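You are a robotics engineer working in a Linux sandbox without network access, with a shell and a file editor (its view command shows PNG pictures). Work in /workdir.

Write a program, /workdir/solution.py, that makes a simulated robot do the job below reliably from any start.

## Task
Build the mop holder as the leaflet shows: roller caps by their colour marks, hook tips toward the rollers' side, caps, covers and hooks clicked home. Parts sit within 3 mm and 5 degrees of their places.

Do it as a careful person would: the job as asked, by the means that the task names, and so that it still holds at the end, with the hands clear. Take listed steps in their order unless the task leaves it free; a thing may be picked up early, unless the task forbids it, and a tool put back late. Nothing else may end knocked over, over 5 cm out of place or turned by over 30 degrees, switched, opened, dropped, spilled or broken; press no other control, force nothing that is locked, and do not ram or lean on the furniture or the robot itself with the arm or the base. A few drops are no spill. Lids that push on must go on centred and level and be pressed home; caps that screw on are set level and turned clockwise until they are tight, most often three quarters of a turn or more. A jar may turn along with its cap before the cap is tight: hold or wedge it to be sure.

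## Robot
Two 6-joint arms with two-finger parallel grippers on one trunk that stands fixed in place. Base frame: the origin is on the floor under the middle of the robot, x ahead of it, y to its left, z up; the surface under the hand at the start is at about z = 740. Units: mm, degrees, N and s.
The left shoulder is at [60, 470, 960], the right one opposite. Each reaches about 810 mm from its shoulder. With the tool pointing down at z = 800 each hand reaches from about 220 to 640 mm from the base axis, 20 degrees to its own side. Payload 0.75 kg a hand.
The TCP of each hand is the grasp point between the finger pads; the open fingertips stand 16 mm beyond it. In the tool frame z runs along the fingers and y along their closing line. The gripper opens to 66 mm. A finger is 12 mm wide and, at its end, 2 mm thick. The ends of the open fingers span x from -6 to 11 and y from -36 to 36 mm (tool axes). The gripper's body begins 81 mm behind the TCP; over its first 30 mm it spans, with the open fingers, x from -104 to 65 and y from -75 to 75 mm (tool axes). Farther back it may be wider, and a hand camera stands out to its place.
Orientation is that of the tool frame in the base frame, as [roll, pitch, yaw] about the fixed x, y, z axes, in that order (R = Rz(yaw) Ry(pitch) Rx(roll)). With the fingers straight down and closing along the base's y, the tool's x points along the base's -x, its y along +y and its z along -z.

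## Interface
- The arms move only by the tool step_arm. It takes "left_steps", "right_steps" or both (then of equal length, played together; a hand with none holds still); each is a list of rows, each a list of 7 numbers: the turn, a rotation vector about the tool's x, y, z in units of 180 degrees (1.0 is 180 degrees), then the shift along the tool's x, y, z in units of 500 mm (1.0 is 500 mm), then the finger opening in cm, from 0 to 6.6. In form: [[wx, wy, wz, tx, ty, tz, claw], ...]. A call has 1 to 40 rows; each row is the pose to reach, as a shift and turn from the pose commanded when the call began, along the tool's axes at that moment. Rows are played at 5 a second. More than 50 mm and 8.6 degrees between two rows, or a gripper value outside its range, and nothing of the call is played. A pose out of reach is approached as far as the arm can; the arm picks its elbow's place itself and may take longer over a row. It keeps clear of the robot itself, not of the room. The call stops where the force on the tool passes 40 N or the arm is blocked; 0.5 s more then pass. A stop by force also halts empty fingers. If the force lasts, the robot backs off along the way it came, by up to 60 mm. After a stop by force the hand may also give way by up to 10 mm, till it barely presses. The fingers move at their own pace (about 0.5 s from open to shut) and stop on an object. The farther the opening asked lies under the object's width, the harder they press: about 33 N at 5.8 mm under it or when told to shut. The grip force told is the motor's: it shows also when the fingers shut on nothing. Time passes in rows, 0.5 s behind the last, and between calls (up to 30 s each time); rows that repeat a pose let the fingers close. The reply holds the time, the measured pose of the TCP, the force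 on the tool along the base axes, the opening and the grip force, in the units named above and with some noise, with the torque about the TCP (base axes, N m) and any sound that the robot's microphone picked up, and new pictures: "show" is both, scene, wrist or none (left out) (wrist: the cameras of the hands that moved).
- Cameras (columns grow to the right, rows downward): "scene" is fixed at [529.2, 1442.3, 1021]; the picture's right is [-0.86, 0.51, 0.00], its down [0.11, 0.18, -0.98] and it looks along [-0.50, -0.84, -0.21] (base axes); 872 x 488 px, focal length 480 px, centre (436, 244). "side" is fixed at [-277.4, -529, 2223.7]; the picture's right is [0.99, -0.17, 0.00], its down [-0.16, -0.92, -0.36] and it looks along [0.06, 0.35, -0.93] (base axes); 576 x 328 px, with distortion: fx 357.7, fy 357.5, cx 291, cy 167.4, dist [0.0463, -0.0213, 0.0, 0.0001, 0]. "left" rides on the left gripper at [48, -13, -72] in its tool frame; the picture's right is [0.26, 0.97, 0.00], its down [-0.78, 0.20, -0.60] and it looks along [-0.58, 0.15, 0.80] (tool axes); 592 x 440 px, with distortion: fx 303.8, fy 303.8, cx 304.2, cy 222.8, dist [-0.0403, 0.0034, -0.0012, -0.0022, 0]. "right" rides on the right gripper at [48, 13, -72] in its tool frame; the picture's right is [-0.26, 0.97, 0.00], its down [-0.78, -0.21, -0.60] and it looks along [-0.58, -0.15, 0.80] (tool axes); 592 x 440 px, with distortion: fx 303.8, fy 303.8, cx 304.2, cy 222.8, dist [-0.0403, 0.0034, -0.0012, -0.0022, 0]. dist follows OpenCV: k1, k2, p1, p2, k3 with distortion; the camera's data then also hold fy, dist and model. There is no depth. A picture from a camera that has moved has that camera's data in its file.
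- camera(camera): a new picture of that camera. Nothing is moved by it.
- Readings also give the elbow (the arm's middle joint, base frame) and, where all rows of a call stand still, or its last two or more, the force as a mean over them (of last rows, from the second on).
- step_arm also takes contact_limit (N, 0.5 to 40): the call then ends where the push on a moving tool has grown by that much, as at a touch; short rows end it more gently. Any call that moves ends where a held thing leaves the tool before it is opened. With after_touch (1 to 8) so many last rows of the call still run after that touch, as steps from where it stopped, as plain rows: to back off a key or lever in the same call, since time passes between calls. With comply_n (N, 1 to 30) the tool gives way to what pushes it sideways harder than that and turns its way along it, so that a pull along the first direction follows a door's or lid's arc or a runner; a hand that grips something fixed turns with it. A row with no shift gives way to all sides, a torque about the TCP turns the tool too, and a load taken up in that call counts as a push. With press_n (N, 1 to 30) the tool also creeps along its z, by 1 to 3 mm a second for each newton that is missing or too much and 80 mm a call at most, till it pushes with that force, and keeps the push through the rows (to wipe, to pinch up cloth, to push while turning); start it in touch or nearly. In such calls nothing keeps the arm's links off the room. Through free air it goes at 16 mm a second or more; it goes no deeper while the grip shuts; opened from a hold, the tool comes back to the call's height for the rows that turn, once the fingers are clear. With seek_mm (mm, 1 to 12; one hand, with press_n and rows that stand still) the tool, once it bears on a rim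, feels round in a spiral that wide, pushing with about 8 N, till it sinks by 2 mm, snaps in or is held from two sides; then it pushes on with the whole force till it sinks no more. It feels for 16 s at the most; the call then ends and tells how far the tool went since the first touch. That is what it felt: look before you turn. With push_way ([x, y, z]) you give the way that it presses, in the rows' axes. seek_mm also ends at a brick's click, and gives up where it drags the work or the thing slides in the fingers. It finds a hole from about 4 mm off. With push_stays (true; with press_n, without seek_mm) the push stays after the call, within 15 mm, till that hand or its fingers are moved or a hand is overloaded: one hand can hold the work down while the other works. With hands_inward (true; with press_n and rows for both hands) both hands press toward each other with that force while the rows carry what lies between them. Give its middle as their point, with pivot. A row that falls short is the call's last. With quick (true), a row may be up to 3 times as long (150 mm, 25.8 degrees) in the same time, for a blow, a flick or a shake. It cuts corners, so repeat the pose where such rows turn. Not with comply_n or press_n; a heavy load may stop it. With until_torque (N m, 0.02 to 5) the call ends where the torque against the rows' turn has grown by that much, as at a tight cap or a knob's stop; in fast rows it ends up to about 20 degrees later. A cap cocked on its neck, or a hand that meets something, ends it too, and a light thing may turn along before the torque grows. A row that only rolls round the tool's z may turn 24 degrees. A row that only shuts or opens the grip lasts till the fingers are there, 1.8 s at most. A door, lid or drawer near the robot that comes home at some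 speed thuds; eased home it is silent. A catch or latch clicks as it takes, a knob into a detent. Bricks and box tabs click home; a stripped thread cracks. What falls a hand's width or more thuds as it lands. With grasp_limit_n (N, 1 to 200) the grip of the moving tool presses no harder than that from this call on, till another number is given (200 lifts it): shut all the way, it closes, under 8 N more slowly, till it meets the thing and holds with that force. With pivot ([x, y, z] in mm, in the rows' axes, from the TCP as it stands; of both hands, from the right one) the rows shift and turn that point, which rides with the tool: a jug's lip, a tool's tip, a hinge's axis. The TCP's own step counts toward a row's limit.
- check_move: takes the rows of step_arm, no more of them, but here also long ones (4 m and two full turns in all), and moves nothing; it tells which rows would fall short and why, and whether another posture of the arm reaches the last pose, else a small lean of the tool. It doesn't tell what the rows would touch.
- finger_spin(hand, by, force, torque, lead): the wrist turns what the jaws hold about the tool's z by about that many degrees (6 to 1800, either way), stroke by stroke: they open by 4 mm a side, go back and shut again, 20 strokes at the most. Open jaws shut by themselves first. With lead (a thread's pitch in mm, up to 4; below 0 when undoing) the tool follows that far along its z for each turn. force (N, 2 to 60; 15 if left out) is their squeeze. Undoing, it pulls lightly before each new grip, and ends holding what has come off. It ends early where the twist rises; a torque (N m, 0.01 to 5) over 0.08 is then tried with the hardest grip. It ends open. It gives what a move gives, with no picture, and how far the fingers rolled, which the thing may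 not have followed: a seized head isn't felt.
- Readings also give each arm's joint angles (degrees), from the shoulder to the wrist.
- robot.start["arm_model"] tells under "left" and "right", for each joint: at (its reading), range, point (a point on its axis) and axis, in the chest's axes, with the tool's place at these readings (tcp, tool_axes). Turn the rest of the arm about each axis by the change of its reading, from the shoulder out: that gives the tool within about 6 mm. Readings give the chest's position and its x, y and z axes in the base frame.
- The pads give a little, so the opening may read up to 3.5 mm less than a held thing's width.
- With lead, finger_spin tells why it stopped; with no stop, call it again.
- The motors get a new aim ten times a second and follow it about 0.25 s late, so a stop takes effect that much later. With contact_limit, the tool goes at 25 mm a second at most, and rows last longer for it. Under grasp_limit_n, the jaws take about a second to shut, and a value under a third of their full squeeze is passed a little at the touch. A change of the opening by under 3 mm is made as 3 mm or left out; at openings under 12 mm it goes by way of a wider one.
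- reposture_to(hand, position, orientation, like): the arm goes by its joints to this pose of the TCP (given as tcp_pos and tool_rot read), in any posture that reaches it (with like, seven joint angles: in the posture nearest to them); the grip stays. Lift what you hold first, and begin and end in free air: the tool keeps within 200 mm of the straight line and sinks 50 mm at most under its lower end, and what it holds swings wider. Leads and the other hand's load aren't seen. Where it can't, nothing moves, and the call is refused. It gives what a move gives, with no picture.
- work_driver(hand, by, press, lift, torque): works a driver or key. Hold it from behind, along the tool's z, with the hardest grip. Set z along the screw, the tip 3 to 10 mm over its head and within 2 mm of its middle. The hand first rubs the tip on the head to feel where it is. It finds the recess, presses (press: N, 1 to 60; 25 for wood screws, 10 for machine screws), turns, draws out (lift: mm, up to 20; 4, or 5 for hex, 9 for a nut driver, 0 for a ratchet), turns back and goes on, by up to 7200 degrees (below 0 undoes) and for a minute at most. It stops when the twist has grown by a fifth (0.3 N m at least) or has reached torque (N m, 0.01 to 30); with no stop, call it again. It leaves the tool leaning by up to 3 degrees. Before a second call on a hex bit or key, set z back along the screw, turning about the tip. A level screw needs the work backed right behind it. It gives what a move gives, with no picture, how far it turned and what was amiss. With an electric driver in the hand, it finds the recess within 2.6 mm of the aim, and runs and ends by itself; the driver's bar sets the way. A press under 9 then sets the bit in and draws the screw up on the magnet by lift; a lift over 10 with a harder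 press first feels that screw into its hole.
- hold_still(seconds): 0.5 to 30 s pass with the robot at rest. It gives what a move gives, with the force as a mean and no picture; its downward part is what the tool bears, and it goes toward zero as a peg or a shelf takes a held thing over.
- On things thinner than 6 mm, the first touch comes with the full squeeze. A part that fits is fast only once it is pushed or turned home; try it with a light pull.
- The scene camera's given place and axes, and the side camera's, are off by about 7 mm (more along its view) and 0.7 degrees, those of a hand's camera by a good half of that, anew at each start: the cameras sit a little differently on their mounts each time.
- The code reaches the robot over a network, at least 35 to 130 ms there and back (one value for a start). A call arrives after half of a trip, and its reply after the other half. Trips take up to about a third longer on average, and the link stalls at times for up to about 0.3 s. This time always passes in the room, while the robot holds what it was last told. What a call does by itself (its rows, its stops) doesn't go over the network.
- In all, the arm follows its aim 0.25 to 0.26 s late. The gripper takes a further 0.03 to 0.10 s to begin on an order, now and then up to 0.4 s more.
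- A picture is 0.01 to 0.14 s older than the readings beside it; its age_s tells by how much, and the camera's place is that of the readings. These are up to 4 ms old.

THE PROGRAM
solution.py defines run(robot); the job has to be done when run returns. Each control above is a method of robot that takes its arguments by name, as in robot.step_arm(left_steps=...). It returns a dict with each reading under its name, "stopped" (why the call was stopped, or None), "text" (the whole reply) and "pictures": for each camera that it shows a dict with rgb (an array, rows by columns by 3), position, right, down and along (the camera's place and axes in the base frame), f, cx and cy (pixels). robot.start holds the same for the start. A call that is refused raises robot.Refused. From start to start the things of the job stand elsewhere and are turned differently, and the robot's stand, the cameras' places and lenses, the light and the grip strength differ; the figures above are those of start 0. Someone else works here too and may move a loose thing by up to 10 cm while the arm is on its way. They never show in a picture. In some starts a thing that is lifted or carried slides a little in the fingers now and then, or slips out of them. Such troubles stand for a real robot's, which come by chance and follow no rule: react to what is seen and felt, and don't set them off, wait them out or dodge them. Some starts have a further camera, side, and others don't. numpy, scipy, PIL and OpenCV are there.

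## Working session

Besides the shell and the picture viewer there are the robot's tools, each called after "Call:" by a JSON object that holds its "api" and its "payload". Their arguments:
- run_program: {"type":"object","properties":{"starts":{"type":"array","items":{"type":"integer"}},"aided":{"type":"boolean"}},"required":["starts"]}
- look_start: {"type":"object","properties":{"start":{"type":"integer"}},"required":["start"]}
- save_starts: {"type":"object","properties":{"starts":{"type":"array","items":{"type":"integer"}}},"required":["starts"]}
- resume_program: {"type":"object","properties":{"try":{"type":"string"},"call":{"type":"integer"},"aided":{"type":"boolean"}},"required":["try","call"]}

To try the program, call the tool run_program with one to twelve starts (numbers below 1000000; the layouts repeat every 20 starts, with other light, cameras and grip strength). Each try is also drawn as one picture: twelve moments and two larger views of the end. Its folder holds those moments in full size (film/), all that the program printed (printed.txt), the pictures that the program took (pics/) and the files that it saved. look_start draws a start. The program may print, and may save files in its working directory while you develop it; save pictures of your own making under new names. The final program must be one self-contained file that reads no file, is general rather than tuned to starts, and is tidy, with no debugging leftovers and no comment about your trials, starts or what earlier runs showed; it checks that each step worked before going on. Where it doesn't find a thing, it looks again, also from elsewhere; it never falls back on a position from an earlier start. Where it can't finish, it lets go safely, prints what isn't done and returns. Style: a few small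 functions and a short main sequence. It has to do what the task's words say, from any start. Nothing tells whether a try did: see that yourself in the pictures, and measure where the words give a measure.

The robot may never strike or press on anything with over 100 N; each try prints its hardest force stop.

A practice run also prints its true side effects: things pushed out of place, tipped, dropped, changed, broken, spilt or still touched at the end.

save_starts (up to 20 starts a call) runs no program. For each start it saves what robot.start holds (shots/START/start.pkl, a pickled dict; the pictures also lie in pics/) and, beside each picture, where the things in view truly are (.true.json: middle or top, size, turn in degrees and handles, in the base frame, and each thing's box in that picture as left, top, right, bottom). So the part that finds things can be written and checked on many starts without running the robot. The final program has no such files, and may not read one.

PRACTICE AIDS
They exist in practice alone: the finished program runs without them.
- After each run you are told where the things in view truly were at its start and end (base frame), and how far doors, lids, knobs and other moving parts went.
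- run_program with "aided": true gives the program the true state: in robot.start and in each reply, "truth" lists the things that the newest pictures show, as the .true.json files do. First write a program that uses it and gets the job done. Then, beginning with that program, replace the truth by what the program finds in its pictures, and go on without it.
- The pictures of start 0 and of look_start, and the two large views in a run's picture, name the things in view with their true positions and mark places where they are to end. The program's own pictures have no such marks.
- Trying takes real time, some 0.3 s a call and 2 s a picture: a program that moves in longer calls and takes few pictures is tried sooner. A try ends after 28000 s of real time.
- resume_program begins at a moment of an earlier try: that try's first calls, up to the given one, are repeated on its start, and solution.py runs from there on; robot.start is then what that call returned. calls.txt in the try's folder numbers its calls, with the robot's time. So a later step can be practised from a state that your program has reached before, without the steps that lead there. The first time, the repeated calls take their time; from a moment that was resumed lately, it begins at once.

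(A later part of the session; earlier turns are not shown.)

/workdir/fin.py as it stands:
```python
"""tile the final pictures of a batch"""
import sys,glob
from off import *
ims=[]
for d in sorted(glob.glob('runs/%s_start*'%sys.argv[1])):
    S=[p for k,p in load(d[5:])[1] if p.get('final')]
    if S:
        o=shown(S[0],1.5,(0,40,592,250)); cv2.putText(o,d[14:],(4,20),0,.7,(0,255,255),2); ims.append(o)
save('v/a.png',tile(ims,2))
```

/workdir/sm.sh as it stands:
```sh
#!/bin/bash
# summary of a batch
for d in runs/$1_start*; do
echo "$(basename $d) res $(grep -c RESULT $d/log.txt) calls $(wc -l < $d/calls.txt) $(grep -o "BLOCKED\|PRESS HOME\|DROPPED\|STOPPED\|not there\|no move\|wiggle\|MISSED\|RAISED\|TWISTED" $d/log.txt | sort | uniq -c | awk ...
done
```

Call:
{"api": "run_program", "payload": {"starts": [420,441,464,486,507,528,549,570,594,615,636,657]}}

```text
start 420: the program ran to its end; ended at 1330 s after 977 calls; force stops 0; side effects: none; picture: runs/033_start420/film.png
truly, at the start (base frame, mm): mop holder plate middle [427.0, -80.0, 763.0], turned -94.0 degrees; rubber roller middle [290.0, 325.0, 756.0], turned 90.0 degrees; rubber roller middle [290.0, 275.0, 756.0], turned 90.0 degrees; rubber roller middle [290.0, 225.0, 756.0], turned 90.0 degrees; rubber roller middle [365.0, 343.0, 756.0], turned 143.0 degrees; rubber roller middle [335.0, 276.0, 756.0], turned 8.0 degrees; rubber roller middle [350.0, 225.0, 756.0], turned 90.0 degrees; red roller cap middle [490.0, 325.0, 752.0], turned 90.0 degrees; red roller cap middle [430.0, 325.0, 752.0], turned 90.0 degrees; blue roller cap middle [495.0, 176.0, 748.0], turned 105.0 degrees; blue roller cap middle [400.0, 213.0, 752.0], turned -95.0 degrees; green roller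 cap middle [524.0, 270.0, 752.0], turned -152.0 degrees; green roller cap middle [430.0, 275.0, 752.0], turned 90.0 degrees; cloth hook middle [310.0, -377.0, 755.0], turned -173.0 degrees; cloth hook middle [297.0, -437.0, 755.0], turned -122.0 degrees; cloth hook middle [365.0, -384.0, 766.0], turned -5.0 degrees
truly, at the end (base frame, mm): mop holder plate middle [368.0, -79.0, 763.0], turned -88.0 degrees; rubber roller middle [385.0, -219.0, 764.0], turned 33.0 degrees; rubber roller middle [383.0, -169.0, 764.0], turned 17.0 degrees; rubber roller middle [375.0, 62.0, 764.0], turned 77.0 degrees; rubber roller middle [379.0, -54.0, 764.0], turned 11.0 degrees; rubber roller middle [381.0, -104.0, 764.0], turned 115.0 degrees; rubber roller middle [377.0, 11.0, 764.0], turned 77.0 degrees; spirit level middle [395.0, -135.0, 759.0], turned -88.0 degrees; red roller cap middle [377.0, 11.0, 784.0], turned 49.0 degrees; red roller cap middle [375.0, 61.0, 784.0], turned 48.0 degrees; blue roller cap middle [381.0, -104.0, 784.0], turned 134.0 degrees; blue roller cap middle [379.0, -54.0, 784.0], turned -62.0 degrees; green roller cap middle [383.0, -168.0, 784.0], turned 149.0 degrees; green roller cap middle [385.0, -218.0, 784.0], turned 41.0 degrees; cloth hook middle [348.0, -252.0, 774.0], turned -89.0 degrees; cloth hook middle [343.0, -137.0, 774.0], turned -88.0 degrees

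start 441: the program ran to its end; ended at 1037 s after 843 calls; force stops 0; side effects: none; picture: runs/033_start441/film.png
truly, at the start (base frame, mm): mop holder plate middle [548.0, 15.0, 763.0], turned -100.0 degrees; rubber roller middle [319.0, 407.0, 756.0], turned 63.0 degrees; rubber roller middle [340.0, 350.0, 756.0], turned 97.0 degrees; rubber roller middle [346.0, 301.0, 756.0], turned 97.0 degrees; rubber roller middle [422.0, 408.0, 756.0], turned 103.0 degrees; rubber roller middle [400.0, 358.0, 756.0], turned 97.0 degrees; rubber roller middle [406.0, 308.0, 756.0], turned 97.0 degrees; spirit level middle [535.0, -268.0, 751.0], turned -19.0 degrees; red roller cap middle [533.0, 424.0, 752.0], turned 97.0 degrees; red roller cap middle [473.0, 417.0, 752.0], turned 97.0 degrees; blue roller cap middle [511.0, 330.0, 752.0], turned -149.0 degrees; blue roller cap middle [466.0, 306.0, 752.0], turned 162.0 degrees; green roller cap middle [566.0, 383.0, 752.0], turned -136.0 degrees; green roller cap middle [481.0, 381.0, 752.0], turned -160.0 degrees; cloth hook middle [330.0, -292.0, 766.0], turned -82.0 degrees; cloth hook middle [333.0, -372.0, 766.0], turned -98.0 degrees
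truly, at the end (base frame, mm): mop holder plate middle [377.0, 14.0, 763.0], turned -90.0 degrees; rubber roller middle [389.0, -126.0, 764.0], turned 123.0 degrees; rubber roller middle [389.0, -76.0, 764.0], turned -66.0 degrees; rubber roller middle [389.0, 39.0, 764.0], turned 83.0 degrees; rubber roller middle [390.0, 104.0, 764.0], turned 59.0 degrees; rubber roller middle [390.0, 154.0, 764.0], turned 68.0 degrees; rubber roller middle [389.0, -11.0, 764.0], turned -7.0 degrees; spirit level middle [401.0, -44.0, 759.0], turned 90.0 degrees; red roller cap middle [390.0, 154.0, 784.0], turned 53.0 degrees; red roller cap middle [390.0, 104.0, 784.0], turned 82.0 degrees; blue roller cap middle [389.0, -11.0, 784.0], turned 137.0 degrees; blue roller cap middle [390.0, 39.0, 784.0], turned 132.0 degrees; green roller cap middle [389.0, -76.0, 784.0], turned 120.0 degrees; green roller cap middle [388.0, -126.0, 784.0], turned 124.0 degrees; cloth hook middle [352.0, 187.0, 774.0], turned -89.0 degrees; cloth hook middle [351.0, 72.0, 774.0], turned -91.0 degrees

start 464: the program ran to its end; ended at 1331 s after 1032 calls; force stops 0; side effects: none; picture: runs/033_start464/film.png
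truly, at the start (base frame, mm): mop holder plate middle [553.0, -15.0, 763.0], turned 89.0 degrees; rubber roller middle [362.0, 371.0, 756.0], turned 172.0 degrees; rubber roller middle [380.0, 322.0, 756.0], turned 95.0 degrees; rubber roller middle [385.0, 273.0, 756.0], turned 95.0 degrees; rubber roller middle [436.0, 378.0, 756.0], turned 95.0 degrees; rubber roller middle [452.0, 328.0, 756.0], turned 57.0 degrees; rubber roller middle [445.0, 278.0, 756.0], turned 95.0 degrees; spirit level middle [376.0, -481.0, 747.0], turned -19.0 degrees; red roller cap middle [575.0, 390.0, 752.0], turned 95.0 degrees; red roller cap middle [515.0, 385.0, 752.0], turned 95.0 degrees; blue roller cap middle [626.0, 325.0, 752.0], turned -54.0 degrees; blue roller cap middle [524.0, 285.0, 752.0], turned 95.0 degrees; green roller cap middle [580.0, 340.0, 752.0], turned 95.0 degrees; green roller cap middle [542.0, 334.0, 752.0], turned 162.0 degrees; cloth hook middle [396.0, -335.0, 766.0], turned -84.0 degrees; cloth hook middle [396.0, -415.0, 766.0], turned -100.0 degrees
truly, at the end (base frame, mm): mop holder plate middle [427.0, -15.0, 763.0], turned 89.0 degrees; rubber roller middle [418.0, 126.0, 764.0], turned 140.0 degrees; rubber roller middle [417.0, 76.0, 764.0], turned 34.0 degrees; rubber roller middle [412.0, -104.0, 764.0], turned 44.0 degrees; rubber roller middle [415.0, 10.0, 764.0], turned 0.0 degrees; rubber roller middle [414.0, -39.0, 764.0], turned -63.0 degrees; rubber roller middle [411.0, -154.0, 764.0], turned 53.0 degrees; spirit level middle [404.0, 44.0, 759.0], turned -91.0 degrees; red roller cap middle [411.0, -154.0, 784.0], turned 18.0 degrees; red roller cap middle [413.0, -104.0, 784.0], turned 34.0 degrees; blue roller cap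 middle [414.0, -39.0, 784.0], turned -116.0 degrees; blue roller cap middle [415.0, 11.0, 784.0], turned 50.0 degrees; green roller cap middle [418.0, 125.0, 784.0], turned 63.0 degrees; green roller cap middle [417.0, 75.0, 784.0], turned 130.0 degrees; cloth hook middle [449.0, -188.0, 774.0], turned 88.0 degrees; cloth hook middle [452.0, -73.0, 774.0], turned 89.0 degrees

start 486: the program ran to its end; ended at 1193 s after 904 calls; force stops 0; side effects: none; picture: runs/033_start486/film.png
truly, at the start (base frame, mm): mop holder plate middle [441.0, 31.0, 763.0], turned 91.0 degrees; rubber roller middle [307.0, 440.0, 756.0], turned 84.0 degrees; rubber roller middle [302.0, 390.0, 756.0], turned 84.0 degrees; rubber roller middle [297.0, 340.0, 756.0], turned 84.0 degrees; rubber roller middle [366.0, 434.0, 756.0], turned 84.0 degrees; rubber roller middle [362.0, 384.0, 756.0], turned 84.0 degrees; rubber roller middle [357.0, 335.0, 756.0], turned 84.0 degrees; spirit level middle [482.0, -291.0, 751.0], turned 18.0 degrees; red roller cap middle [463.0, 428.0, 752.0], turned -18.0 degrees; red roller cap middle [410.0, 422.0, 752.0], turned -91.0 degrees; blue roller cap middle [496.0, 321.0, 752.0], turned 84.0 degrees; blue roller cap middle [436.0, 327.0, 752.0], turned 84.0 degrees; green roller cap middle [543.0, 372.0, 752.0], turned -76.0 degrees; green roller cap middle [441.0, 377.0, 752.0], turned 84.0 degrees; cloth hook middle [311.0, -261.0, 755.0], turned 178.0 degrees; cloth hook middle [304.0, -342.0, 755.0], turned 167.0 degrees
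truly, at the end (base frame, mm): mop holder plate middle [370.0, 34.0, 763.0], turned 87.0 degrees; rubber roller middle [364.0, 125.0, 764.0], turned 21.0 degrees; rubber roller middle [359.0, 60.0, 764.0], turned 51.0 degrees; rubber roller middle [366.0, 175.0, 764.0], turned 22.0 degrees; rubber roller middle [357.0, 10.0, 764.0], turned 96.0 degrees; rubber roller middle [353.0, -55.0, 764.0], turned 141.0 degrees; rubber roller middle [350.0, -105.0, 764.0], turned 156.0 degrees; spirit level middle [350.0, 93.0, 759.0], turned 87.0 degrees; red roller cap middle [350.0, -105.0, 784.0], turned 22.0 degrees; red roller cap middle [353.0, -55.0, 784.0], turned -64.0 degrees; blue roller cap middle [360.0, 60.0, 784.0], turned 51.0 degrees; blue roller cap middle [357.0, 10.0, 784.0], turned 51.0 degrees; green roller cap middle [363.0, 125.0, 784.0], turned -110.0 degrees; green roller cap middle [366.0, 175.0, 784.0], turned 52.0 degrees; cloth hook middle [407.0, 205.0, 774.0], turned 86.0 degrees; cloth hook middle [400.0, 90.0, 774.0], turned 86.0 degrees

start 507: the program ran to its end; ended at 1328 s after 1012 calls; force stops 4, the hardest at 46 N; side effects: none; picture: runs/033_start507/film.png
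truly, at the start (base frame, mm): mop holder plate middle [573.0, 14.0, 763.0], turned -105.0 degrees; rubber roller middle [375.0, 429.0, 756.0], turned 90.0 degrees; rubber roller middle [375.0, 379.0, 756.0], turned 90.0 degrees; rubber roller middle [366.0, 276.0, 752.0], turned 57.0 degrees; rubber roller middle [435.0, 429.0, 756.0], turned 90.0 degrees; rubber roller middle [435.0, 379.0, 756.0], turned 90.0 degrees; rubber roller middle [441.0, 337.0, 756.0], turned 176.0 degrees; spirit level middle [600.0, -275.0, 751.0], turned 15.0 degrees; red roller cap middle [568.0, 450.0, 752.0], turned 179.0 degrees; red roller cap middle [515.0, 429.0, 752.0], turned 90.0 degrees; blue roller cap middle [610.0, 329.0, 752.0], turned 118.0 degrees; blue roller cap middle [499.0, 339.0, 752.0], turned -100.0 degrees; green roller cap middle [617.0, 385.0, 752.0], turned 97.0 degrees; green roller cap middle [515.0, 379.0, 752.0], turned 90.0 degrees; cloth hook middle [415.0, -321.0, 755.0], turned 141.0 degrees; cloth hook middle [378.0, -392.0, 755.0], turned -174.0 degrees
truly, at the end (base frame, mm): mop holder plate middle [414.0, 22.0, 763.0], turned -89.0 degrees; rubber roller middle [425.0, 113.0, 764.0], turned 60.0 degrees; rubber roller middle [425.0, 162.0, 764.0], turned 61.0 degrees; rubber roller middle [428.0, -117.0, 764.0], turned 9.0 degrees; rubber roller middle [426.0, 48.0, 764.0], turned 60.0 degrees; rubber roller middle [427.0, -3.0, 764.0], turned 101.0 degrees; spirit level middle [439.0, -35.0, 759.0], turned 91.0 degrees; red roller cap middle [425.0, 112.0, 784.0], turned 136.0 degrees; red roller cap middle [424.0, 162.0, 784.0], turned 44.0 degrees; blue roller cap middle [426.0, -3.0, 784.0], turned 73.0 degrees; blue roller cap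 middle [426.0, 47.0, 784.0], turned -128.0 degrees; green roller cap middle [427.0, -68.0, 784.0], turned 2.0 degrees; cloth hook middle [385.0, 194.0, 774.0], turned -89.0 degrees; cloth hook middle [389.0, -151.0, 774.0], turned -90.0 degrees; cloth hook middle [387.0, 79.0, 774.0], turned -89.0 degrees; cloth hook middle [388.0, -36.0, 774.0], turned -90.0 degrees

start 528: the program ran to its end; ended at 1269 s after 1013 calls; force stops 0; side effects: none; picture: runs/033_start528/film.png
truly, at the start (base frame, mm): mop holder plate middle [458.0, 36.0, 763.0], turned -118.0 degrees; rubber roller middle [313.0, 436.0, 756.0], turned -16.0 degrees; rubber roller middle [324.0, 384.0, 756.0], turned 89.0 degrees; rubber roller middle [350.0, 319.0, 756.0], turned -116.0 degrees; rubber roller middle [385.0, 433.0, 756.0], turned 89.0 degrees; rubber roller middle [420.0, 384.0, 756.0], turned 173.0 degrees; rubber roller middle [404.0, 330.0, 756.0], turned -40.0 degrees; spirit level middle [462.0, -433.0, 747.0], turned 148.0 degrees; red roller cap middle [565.0, 424.0, 752.0], turned 0.0 degrees; red roller cap middle [465.0, 432.0, 752.0], turned 89.0 degrees; blue roller cap middle [523.0, 332.0, 752.0], turned 89.0 degrees; blue roller cap middle [484.0, 311.0, 752.0], turned -93.0 degrees; green roller cap middle [524.0, 382.0, 752.0], turned 89.0 degrees; green roller cap middle [464.0, 382.0, 752.0], turned 89.0 degrees; cloth hook middle [348.0, -257.0, 755.0], turned 10.0 degrees; cloth hook middle [345.0, -400.0, 755.0], turned 35.0 degrees
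truly, at the end (base frame, mm): mop holder plate middle [378.0, 25.0, 763.0], turned -89.0 degrees; rubber roller middle [392.0, -115.0, 764.0], turned -89.0 degrees; rubber roller middle [391.0, -66.0, 764.0], turned 45.0 degrees; rubber roller middle [390.0, 0.0, 764.0], turned -70.0 degrees; rubber roller middle [388.0, 165.0, 764.0], turned 44.0 degrees; rubber roller middle [390.0, 49.0, 764.0], turned 145.0 degrees; rubber roller middle [389.0, 115.0, 764.0], turned -55.0 degrees; spirit level middle [403.0, -33.0, 759.0], turned 91.0 degrees; red roller cap middle [388.0, 165.0, 784.0], turned -44.0 degrees; red roller cap middle [389.0, 115.0, 784.0], turned 45.0 degrees; blue roller cap middle [390.0, 50.0, 784.0], turned 59.0 degrees; blue roller cap middle [391.0, 0.0, 784.0], turned -62.0 degrees; green roller cap middle [392.0, -115.0, 784.0], turned 15.0 degrees; green roller cap middle [391.0, -65.0, 784.0], turned -60.0 degrees; cloth hook middle [354.0, -148.0, 774.0], turned -92.0 degrees; cloth hook middle [352.0, -33.0, 774.0], turned -90.0 degrees

start 549: the program ran to its end; ended at 1300 s after 986 calls; force stops 0; side effects: none; picture: runs/033_start549/film.png
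truly, at the start (base frame, mm): mop holder plate middle [533.0, -82.0, 763.0], turned -97.0 degrees; rubber roller middle [326.0, 337.0, 756.0], turned 91.0 degrees; rubber roller middle [326.0, 287.0, 756.0], turned 91.0 degrees; rubber roller middle [327.0, 237.0, 756.0], turned 91.0 degrees; rubber roller middle [394.0, 330.0, 756.0], turned -169.0 degrees; rubber roller middle [388.0, 269.0, 756.0], turned -18.0 degrees; rubber roller middle [361.0, 174.0, 752.0], turned -14.0 degrees; spirit level middle [529.0, -464.0, 751.0], turned 63.0 degrees; red roller cap middle [526.0, 339.0, 752.0], turned 91.0 degrees; red roller cap middle [466.0, 338.0, 752.0], turned 91.0 degrees; blue roller cap middle [569.0, 255.0, 752.0], turned 135.0 degrees; blue roller cap middle [494.0, 185.0, 748.0], turned 54.0 degrees; green roller cap middle [526.0, 289.0, 752.0], turned 91.0 degrees; green roller cap middle [466.0, 288.0, 752.0], turned 91.0 degrees; cloth hook middle [369.0, -389.0, 755.0], turned 39.0 degrees; cloth hook middle [352.0, -535.0, 751.0], turned -168.0 degrees
truly, at the end (base frame, mm): mop holder plate middle [382.0, -68.0, 763.0], turned -89.0 degrees; rubber roller middle [397.0, -208.0, 764.0], turned 16.0 degrees; rubber roller middle [396.0, -158.0, 764.0], turned 62.0 degrees; rubber roller middle [395.0, -93.0, 764.0], turned -43.0 degrees; rubber roller middle [391.0, 72.0, 764.0], turned 162.0 degrees; rubber roller middle [394.0, -42.0, 764.0], turned -107.0 degrees; rubber roller middle [392.0, 22.0, 764.0], turned -21.0 degrees; spirit level middle [407.0, -125.0, 759.0], turned 91.0 degrees; red roller cap middle [392.0, 22.0, 784.0], turned 61.0 degrees; red roller cap middle [392.0, 72.0, 784.0], turned 61.0 degrees; blue roller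 cap middle [394.0, -43.0, 784.0], turned 78.0 degrees; blue roller cap middle [394.0, -93.0, 784.0], turned -20.0 degrees; green roller cap middle [396.0, -158.0, 784.0], turned 36.0 degrees; green roller cap middle [396.0, -208.0, 784.0], turned 18.0 degrees; cloth hook middle [352.0, 104.0, 774.0], turned -89.0 degrees; cloth hook middle [358.0, -241.0, 774.0], turned -90.0 degrees

start 570: the program ran to its end; ended at 1323 s after 987 calls; force stops 0; side effects: none; picture: runs/033_start570/film.png
truly, at the start (base frame, mm): mop holder plate middle [550.0, -15.0, 763.0], turned 78.0 degrees; rubber roller middle [409.0, 386.0, 756.0], turned 91.0 degrees; rubber roller middle [409.0, 336.0, 756.0], turned 91.0 degrees; rubber roller middle [410.0, 286.0, 756.0], turned 91.0 degrees; rubber roller middle [469.0, 387.0, 756.0], turned 91.0 degrees; rubber roller middle [469.0, 337.0, 756.0], turned 91.0 degrees; rubber roller middle [470.0, 287.0, 756.0], turned 91.0 degrees; spirit level middle [382.0, -369.0, 751.0], turned 142.0 degrees; red roller cap middle [593.0, 392.0, 752.0], turned -112.0 degrees; red roller cap middle [528.0, 408.0, 752.0], turned 72.0 degrees; blue roller cap middle [632.0, 277.0, 752.0], turned -40.0 degrees; blue roller cap middle [573.0, 288.0, 752.0], turned -14.0 degrees; green roller cap middle [609.0, 339.0, 752.0], turned 91.0 degrees; green roller cap middle [531.0, 329.0, 752.0], turned 137.0 degrees; cloth hook middle [446.0, -320.0, 755.0], turned -56.0 degrees; cloth hook middle [373.0, -427.0, 755.0], turned 107.0 degrees
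truly, at the end (base frame, mm): mop holder plate middle [443.0, -20.0, 763.0], turned 91.0 degrees; rubber roller middle [429.0, 70.0, 764.0], turned 32.0 degrees; rubber roller middle [429.0, 120.0, 764.0], turned 62.0 degrees; rubber roller middle [430.0, 5.0, 764.0], turned 137.0 degrees; rubber roller middle [432.0, -110.0, 764.0], turned 44.0 degrees; rubber roller middle [432.0, -160.0, 764.0], turned 32.0 degrees; rubber roller middle [431.0, -45.0, 764.0], turned 49.0 degrees; red roller cap middle [432.0, -160.0, 784.0], turned 54.0 degrees; red roller cap middle [432.0, -110.0, 784.0], turned 88.0 degrees; blue roller cap middle [430.0, 5.0, 784.0], turned -38.0 degrees; blue roller cap middle [431.0, -45.0, 784.0], turned -13.0 degrees; green roller cap middle [429.0, 120.0, 784.0], turned 62.0 degrees; green roller cap middle [429.0, 70.0, 784.0], turned 108.0 degrees; cloth hook middle [469.0, 38.0, 774.0], turned 93.0 degrees; cloth hook middle [470.0, -77.0, 774.0], turned 90.0 degrees; cloth hook middle [472.0, -192.0, 774.0], turned 90.0 degrees

start 594: the program ran to its end; ended at 1372 s after 1041 calls; force stops 0; side effects: none; picture: runs/033_start594/film.png
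truly, at the start (base frame, mm): mop holder plate middle [505.0, -24.0, 763.0], turned 51.0 degrees; rubber roller middle [388.0, 390.0, 756.0], turned 90.0 degrees; rubber roller middle [387.0, 340.0, 756.0], turned 90.0 degrees; rubber roller middle [387.0, 290.0, 756.0], turned 90.0 degrees; rubber roller middle [448.0, 390.0, 756.0], turned 90.0 degrees; rubber roller middle [447.0, 340.0, 756.0], turned 90.0 degrees; rubber roller middle [427.0, 225.0, 752.0], turned -39.0 degrees; spirit level middle [595.0, -348.0, 751.0], turned 22.0 degrees; red roller cap middle [600.0, 404.0, 752.0], turned -60.0 degrees; red roller cap middle [530.0, 409.0, 752.0], turned 57.0 degrees; blue roller cap middle [605.0, 269.0, 752.0], turned 68.0 degrees; blue roller cap middle [513.0, 293.0, 752.0], turned -143.0 degrees; green roller cap middle [587.0, 338.0, 752.0], turned 90.0 degrees; green roller cap middle [527.0, 339.0, 752.0], turned 90.0 degrees; cloth hook middle [416.0, -357.0, 755.0], turned -55.0 degrees; cloth hook middle [398.0, -413.0, 755.0], turned 144.0 degrees
truly, at the end (base frame, mm): mop holder plate middle [426.0, -18.0, 763.0], turned 90.0 degrees; rubber roller middle [414.0, 122.0, 764.0], turned 61.0 degrees; rubber roller middle [415.0, 7.0, 764.0], turned 0.0 degrees; rubber roller middle [415.0, -108.0, 764.0], turned 31.0 degrees; spirit level middle [403.0, 39.0, 759.0], turned 91.0 degrees; red roller cap middle [415.0, -108.0, 784.0], turned -44.0 degrees; blue roller cap middle [415.0, -43.0, 784.0], turned 128.0 degrees; green roller cap middle [414.0, 122.0, 784.0], turned 60.0 degrees; cloth hook middle [452.0, 155.0, 774.0], turned 91.0 degrees; cloth hook middle [453.0, 40.0, 774.0], turned 91.0 degrees; cloth hook middle [454.0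, -75.0, 774.0], turned 91.0 degrees; cloth hook middle [454.0, -190.0, 774.0], turned 90.0 degrees; screw cover middle [416.0, -223.0, 759.0], turned 3.0 degrees; screw cover middle [413.0, 187.0, 759.0], turned 167.0 degrees; hook tray middle [492.0, -378.0, 746.0], turned -90.0 degrees; roller tray middle [499.0, 339.0, 746.0], turned -90.0 degrees

start 615: the program ran to its end; ended at 1310 s after 1029 calls; force stops 0; side effects: none; picture: runs/033_start615/film.png
truly, at the start (base frame, mm): mop holder plate middle [484.0, -84.0, 763.0], turned -76.0 degrees; rubber roller middle [340.0, 325.0, 756.0], turned 90.0 degrees; rubber roller middle [318.0, 284.0, 756.0], turned 93.0 degrees; rubber roller middle [328.0, 229.0, 756.0], turned 147.0 degrees; rubber roller middle [400.0, 325.0, 756.0], turned 90.0 degrees; rubber roller middle [400.0, 275.0, 756.0], turned 90.0 degrees; rubber roller middle [400.0, 225.0, 756.0], turned 90.0 degrees; spirit level middle [544.0, -439.0, 751.0], turned -139.0 degrees; red roller cap middle [573.0, 340.0, 752.0], turned -41.0 degrees; red roller cap middle [446.0, 334.0, 752.0], turned 67.0 degrees; blue roller cap middle [511.0, 174.0, 748.0], turned 179.0 degrees; blue roller cap middle [450.0, 204.0, 752.0], turned -6.0 degrees; green roller cap middle [566.0, 248.0, 752.0], turned -77.0 degrees; green roller cap middle [480.0, 275.0, 752.0], turned 90.0 degrees; cloth hook middle [356.0, -403.0, 755.0], turned -110.0 degrees; cloth hook middle [347.0, -482.0, 755.0], turned -173.0 degrees
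truly, at the end (base frame, mm): mop holder plate middle [389.0, -66.0, 763.0], turned -88.0 degrees; rubber roller middle [404.0, -206.0, 764.0], turned 31.0 degrees; rubber roller middle [402.0, -91.0, 764.0], turned -160.0 degrees; rubber roller middle [403.0, -156.0, 764.0], turned -166.0 degrees; rubber roller middle [401.0, -41.0, 764.0], turned 136.0 degrees; rubber roller middle [397.0, 74.0, 764.0], turned 62.0 degrees; rubber roller middle [399.0, 24.0, 764.0], turned 77.0 degrees; spirit level middle [415.0, -123.0, 759.0], turned -88.0 degrees; red roller cap middle [397.0, 74.0, 784.0], turned -99.0 degrees; red roller cap middle [398.0, 24.0, 784.0], turned 97.0 degrees; blue roller cap middle [400.0, -41.0, 784.0], turned -151.0 degrees; blue roller cap middle [402.0, -91.0, 784.0], turned 10.0 degrees; green roller cap middle [405.0, -206.0, 784.0], turned -122.0 degrees; green roller cap middle [403.0, -156.0, 784.0], turned 45.0 degrees; cloth hook middle [360.0, -9.0, 774.0], turned -90.0 degrees; cloth hook middle [367.0, -239.0, 774.0], turned -90.0 degrees

start 636: the program ran to its end; ended at 1273 s after 979 calls; force stops 0; side effects: none; picture: runs/033_start636/film.png
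truly, at the start (base frame, mm): mop holder plate middle [541.0, -78.0, 763.0], turned -105.0 degrees; rubber roller middle [347.0, 306.0, 756.0], turned 92.0 degrees; rubber roller middle [349.0, 256.0, 756.0], turned 92.0 degrees; rubber roller middle [350.0, 206.0, 756.0], turned 92.0 degrees; rubber roller middle [407.0, 308.0, 756.0], turned 92.0 degrees; rubber roller middle [408.0, 258.0, 756.0], turned 92.0 degrees; rubber roller middle [436.0, 217.0, 756.0], turned 96.0 degrees; spirit level middle [451.0, -475.0, 751.0], turned 7.0 degrees; red roller cap middle [546.0, 314.0, 752.0], turned 92.0 degrees; red roller cap middle [477.0, 304.0, 752.0], turned -11.0 degrees; blue roller cap middle [591.0, 234.0, 752.0], turned 163.0 degrees; blue roller cap middle [490.0, 212.0, 752.0], turned 92.0 degrees; green roller cap middle [535.0, 277.0, 752.0], turned 97.0 degrees; green roller cap middle [488.0, 262.0, 752.0], turned 92.0 degrees; cloth hook middle [361.0, -362.0, 755.0], turned -12.0 degrees; cloth hook middle [387.0, -471.0, 755.0], turned 64.0 degrees
truly, at the end (base frame, mm): mop holder plate middle [383.0, -81.0, 763.0], turned -89.0 degrees; rubber roller middle [396.0, -171.0, 764.0], turned 153.0 degrees; rubber roller middle [396.0, -221.0, 764.0], turned 46.0 degrees; rubber roller middle [395.0, -56.0, 764.0], turned -27.0 degrees; rubber roller middle [396.0, -106.0, 764.0], turned 78.0 degrees; rubber roller middle [393.0, 59.0, 764.0], turned 78.0 degrees; rubber roller middle [395.0, 9.0, 764.0], turned 68.0 degrees; spirit level middle [408.0, -139.0, 759.0], turned 91.0 degrees; red roller cap middle [394.0, 9.0, 784.0], turned 48.0 degrees; red roller cap middle [394.0, 59.0, 784.0], turned -10.0 degrees; blue roller cap middle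 [395.0, -56.0, 784.0], turned 119.0 degrees; blue roller cap middle [395.0, -106.0, 784.0], turned 18.0 degrees; green roller cap middle [397.0, -221.0, 784.0], turned 128.0 degrees; green roller cap middle [396.0, -171.0, 784.0], turned 153.0 degrees; cloth hook middle [357.0, -139.0, 774.0], turned -90.0 degrees; cloth hook middle [355.0, 91.0, 774.0], turned -89.0 degrees

start 657: the program ran to its end; ended at 1288 s after 979 calls; force stops 0; side effects: none; picture: runs/033_start657/film.png
truly, at the start (base frame, mm): mop holder plate middle [595.0, -73.0, 763.0], turned -90.0 degrees; rubber roller middle [391.0, 332.0, 756.0], turned 89.0 degrees; rubber roller middle [391.0, 282.0, 756.0], turned 89.0 degrees; rubber roller middle [390.0, 232.0, 756.0], turned 89.0 degrees; rubber roller middle [451.0, 331.0, 756.0], turned 89.0 degrees; rubber roller middle [451.0, 281.0, 756.0], turned 89.0 degrees; rubber roller middle [450.0, 231.0, 756.0], turned 89.0 degrees; spirit level middle [605.0, -425.0, 751.0], turned -78.0 degrees; red roller cap middle [633.0, 304.0, 752.0], turned 180.0 degrees; red roller cap middle [499.0, 322.0, 752.0], turned -70.0 degrees; blue roller cap middle [629.0, 251.0, 752.0], turned 0.0 degrees; blue roller cap middle [508.0, 177.0, 748.0], turned -124.0 degrees; green roller cap middle [591.0, 280.0, 752.0], turned 89.0 degrees; green roller cap middle [531.0, 280.0, 752.0], turned 89.0 degrees; cloth hook middle [396.0, -385.0, 766.0], turned -84.0 degrees; cloth hook middle [396.0, -465.0, 766.0], turned -100.0 degrees
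truly, at the end (base frame, mm): mop holder plate middle [428.0, -69.0, 763.0], turned -90.0 degrees; rubber roller middle [441.0, -209.0, 764.0], turned 17.0 degrees; rubber roller middle [441.0, -158.0, 764.0], turned 36.0 degrees; rubber roller middle [440.0, -93.0, 764.0], turned 89.0 degrees; rubber roller middle [440.0, -43.0, 764.0], turned -44.0 degrees; rubber roller middle [440.0, 22.0, 764.0], turned 105.0 degrees; rubber roller middle [439.0, 71.0, 764.0], turned 75.0 degrees; spirit level middle [453.0, -126.0, 759.0], turned -90.0 degrees; red roller cap middle [439.0, 22.0, 784.0], turned 146.0 degrees; red roller cap middle [439.0, 72.0, 784.0], turned -99.0 degrees; blue roller cap middle [440.0, -43.0, 784.0], turned -59.0 degrees; blue roller cap middle [440.0, -93.0, 784.0], turned -108.0 degrees; green roller cap middle [441.0, -208.0, 784.0], turned 23.0 degrees; green roller cap middle [441.0, -158.0, 784.0], turned 31.0 degrees; cloth hook middle [401.0, -11.0, 774.0], turned -90.0 degrees; cloth hook middle [400.0, 104.0, 774.0], turned -88.0 degrees
```

```bash
cd /workdir && ./sm.sh 033 2>&1 | head -80; grep -B8 -A6 STOPPED runs/033_start507/log.txt | cut -c1-220 | head -120
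```

```text
033_start420 res 19 calls 977  BLOCKED=1  wiggle=13  
033_start441 res 19 calls 843  wiggle=3  
033_start464 res 19 calls 1032  PRESS HOME=2  wiggle=4  
033_start486 res 19 calls 904  PRESS HOME=1  not there=1  wiggle=5  
033_start507 res 19 calls 1012  MISSED=3  RAISED=3  STOPPED=4  not there=4  wiggle=3  
033_start528 res 19 calls 1013  PRESS HOME=2  not there=3  wiggle=3  
033_start549 res 19 calls 986  wiggle=4  
033_start570 res 19 calls 987  PRESS HOME=1  RAISED=1  not there=1  wiggle=3  
033_start594 res 19 calls 1041  MISSED=1  no move=1  not there=11  wiggle=2  
033_start615 res 19 calls 1029  MISSED=1  no move=1  not there=3  wiggle=2  
033_start636 res 19 calls 979  no move=1  not there=1  wiggle=2  
033_start657 res 19 calls 979  wiggle=3  
 288       lower [ 0.6 -0.2 -0.1] 1.0 [0.6, 1.0, 1.6]
 289       lower [ 0.4 -0.3 -0.5] 1.9 [-3.4, -4.3, 3.9]
 290       lower [ 0.7  1.1 -0.6] 3.1 [-0.1, -0.4, 9.9]
 291       lower [ 0.1  0.4 -0.5] 4.5 [-2.3, -3.2, 4.0]
 296    plate 381 0.90 [425.3  22.1 -89.6] [-2.1  0.2 -0.3]
 296    RESULT roller ok
 296 roller [140.  12.] left cost 23.3 from [368.7 271.5 739.9] to [337.   0. 740.]  lean 10.0 10.0 yaw -75.0 -60.0
 299    sees ro(369,271)68/98 st(491,334)0/0?
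 302 STOPPED left stopped in row 5 (left hand): the force on the tool passed its limit at 44 N (the readings are from after the stop); the commanded pose is now the measured one [369.9 272.1 763. ]
 304 STOPPED left stopped in row 1 (left hand): the force on the tool passed its limit at 44 N (the readings are from after the stop); the commanded pose is now the measured one [370.9 271.8 762.8]
 306 STOPPED left stopped in row 1 (left hand): the force on the tool passed its limit at 46 N (the readings are from after the stop); the commanded pose is now the measured one [371.8 271.4 763.3]
 308 STOPPED left stopped in row 1 (left hand): the force on the tool passed its limit at 40 N (the readings are from after the stop); the commanded pose is now the measured one [372.3 271.3 763. ]
 309    pick [ 2.5  0.5 14. ] 
 309    MISSED
 313    sees ro(349,249)90/98
 313 roller [140.  12.] left cost 21.9 from [349.5 249.  739.4] to [337.   0. 740.]  lean 5.0 5.0 yaw -30.0 -60.0
 315    sees ro(349,249)91/98
 318    pick [-0.4  0.1 -0.1] 
```

```bash
cd /workdir && python3 fin.py 033; ls runs | tail -14
```

```text
032_start318
032_start319
033_start420
033_start441
033_start464
033_start486
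033_start507
033_start528
033_start549
033_start570
033_start594
033_start615
033_start636
033_start657
```

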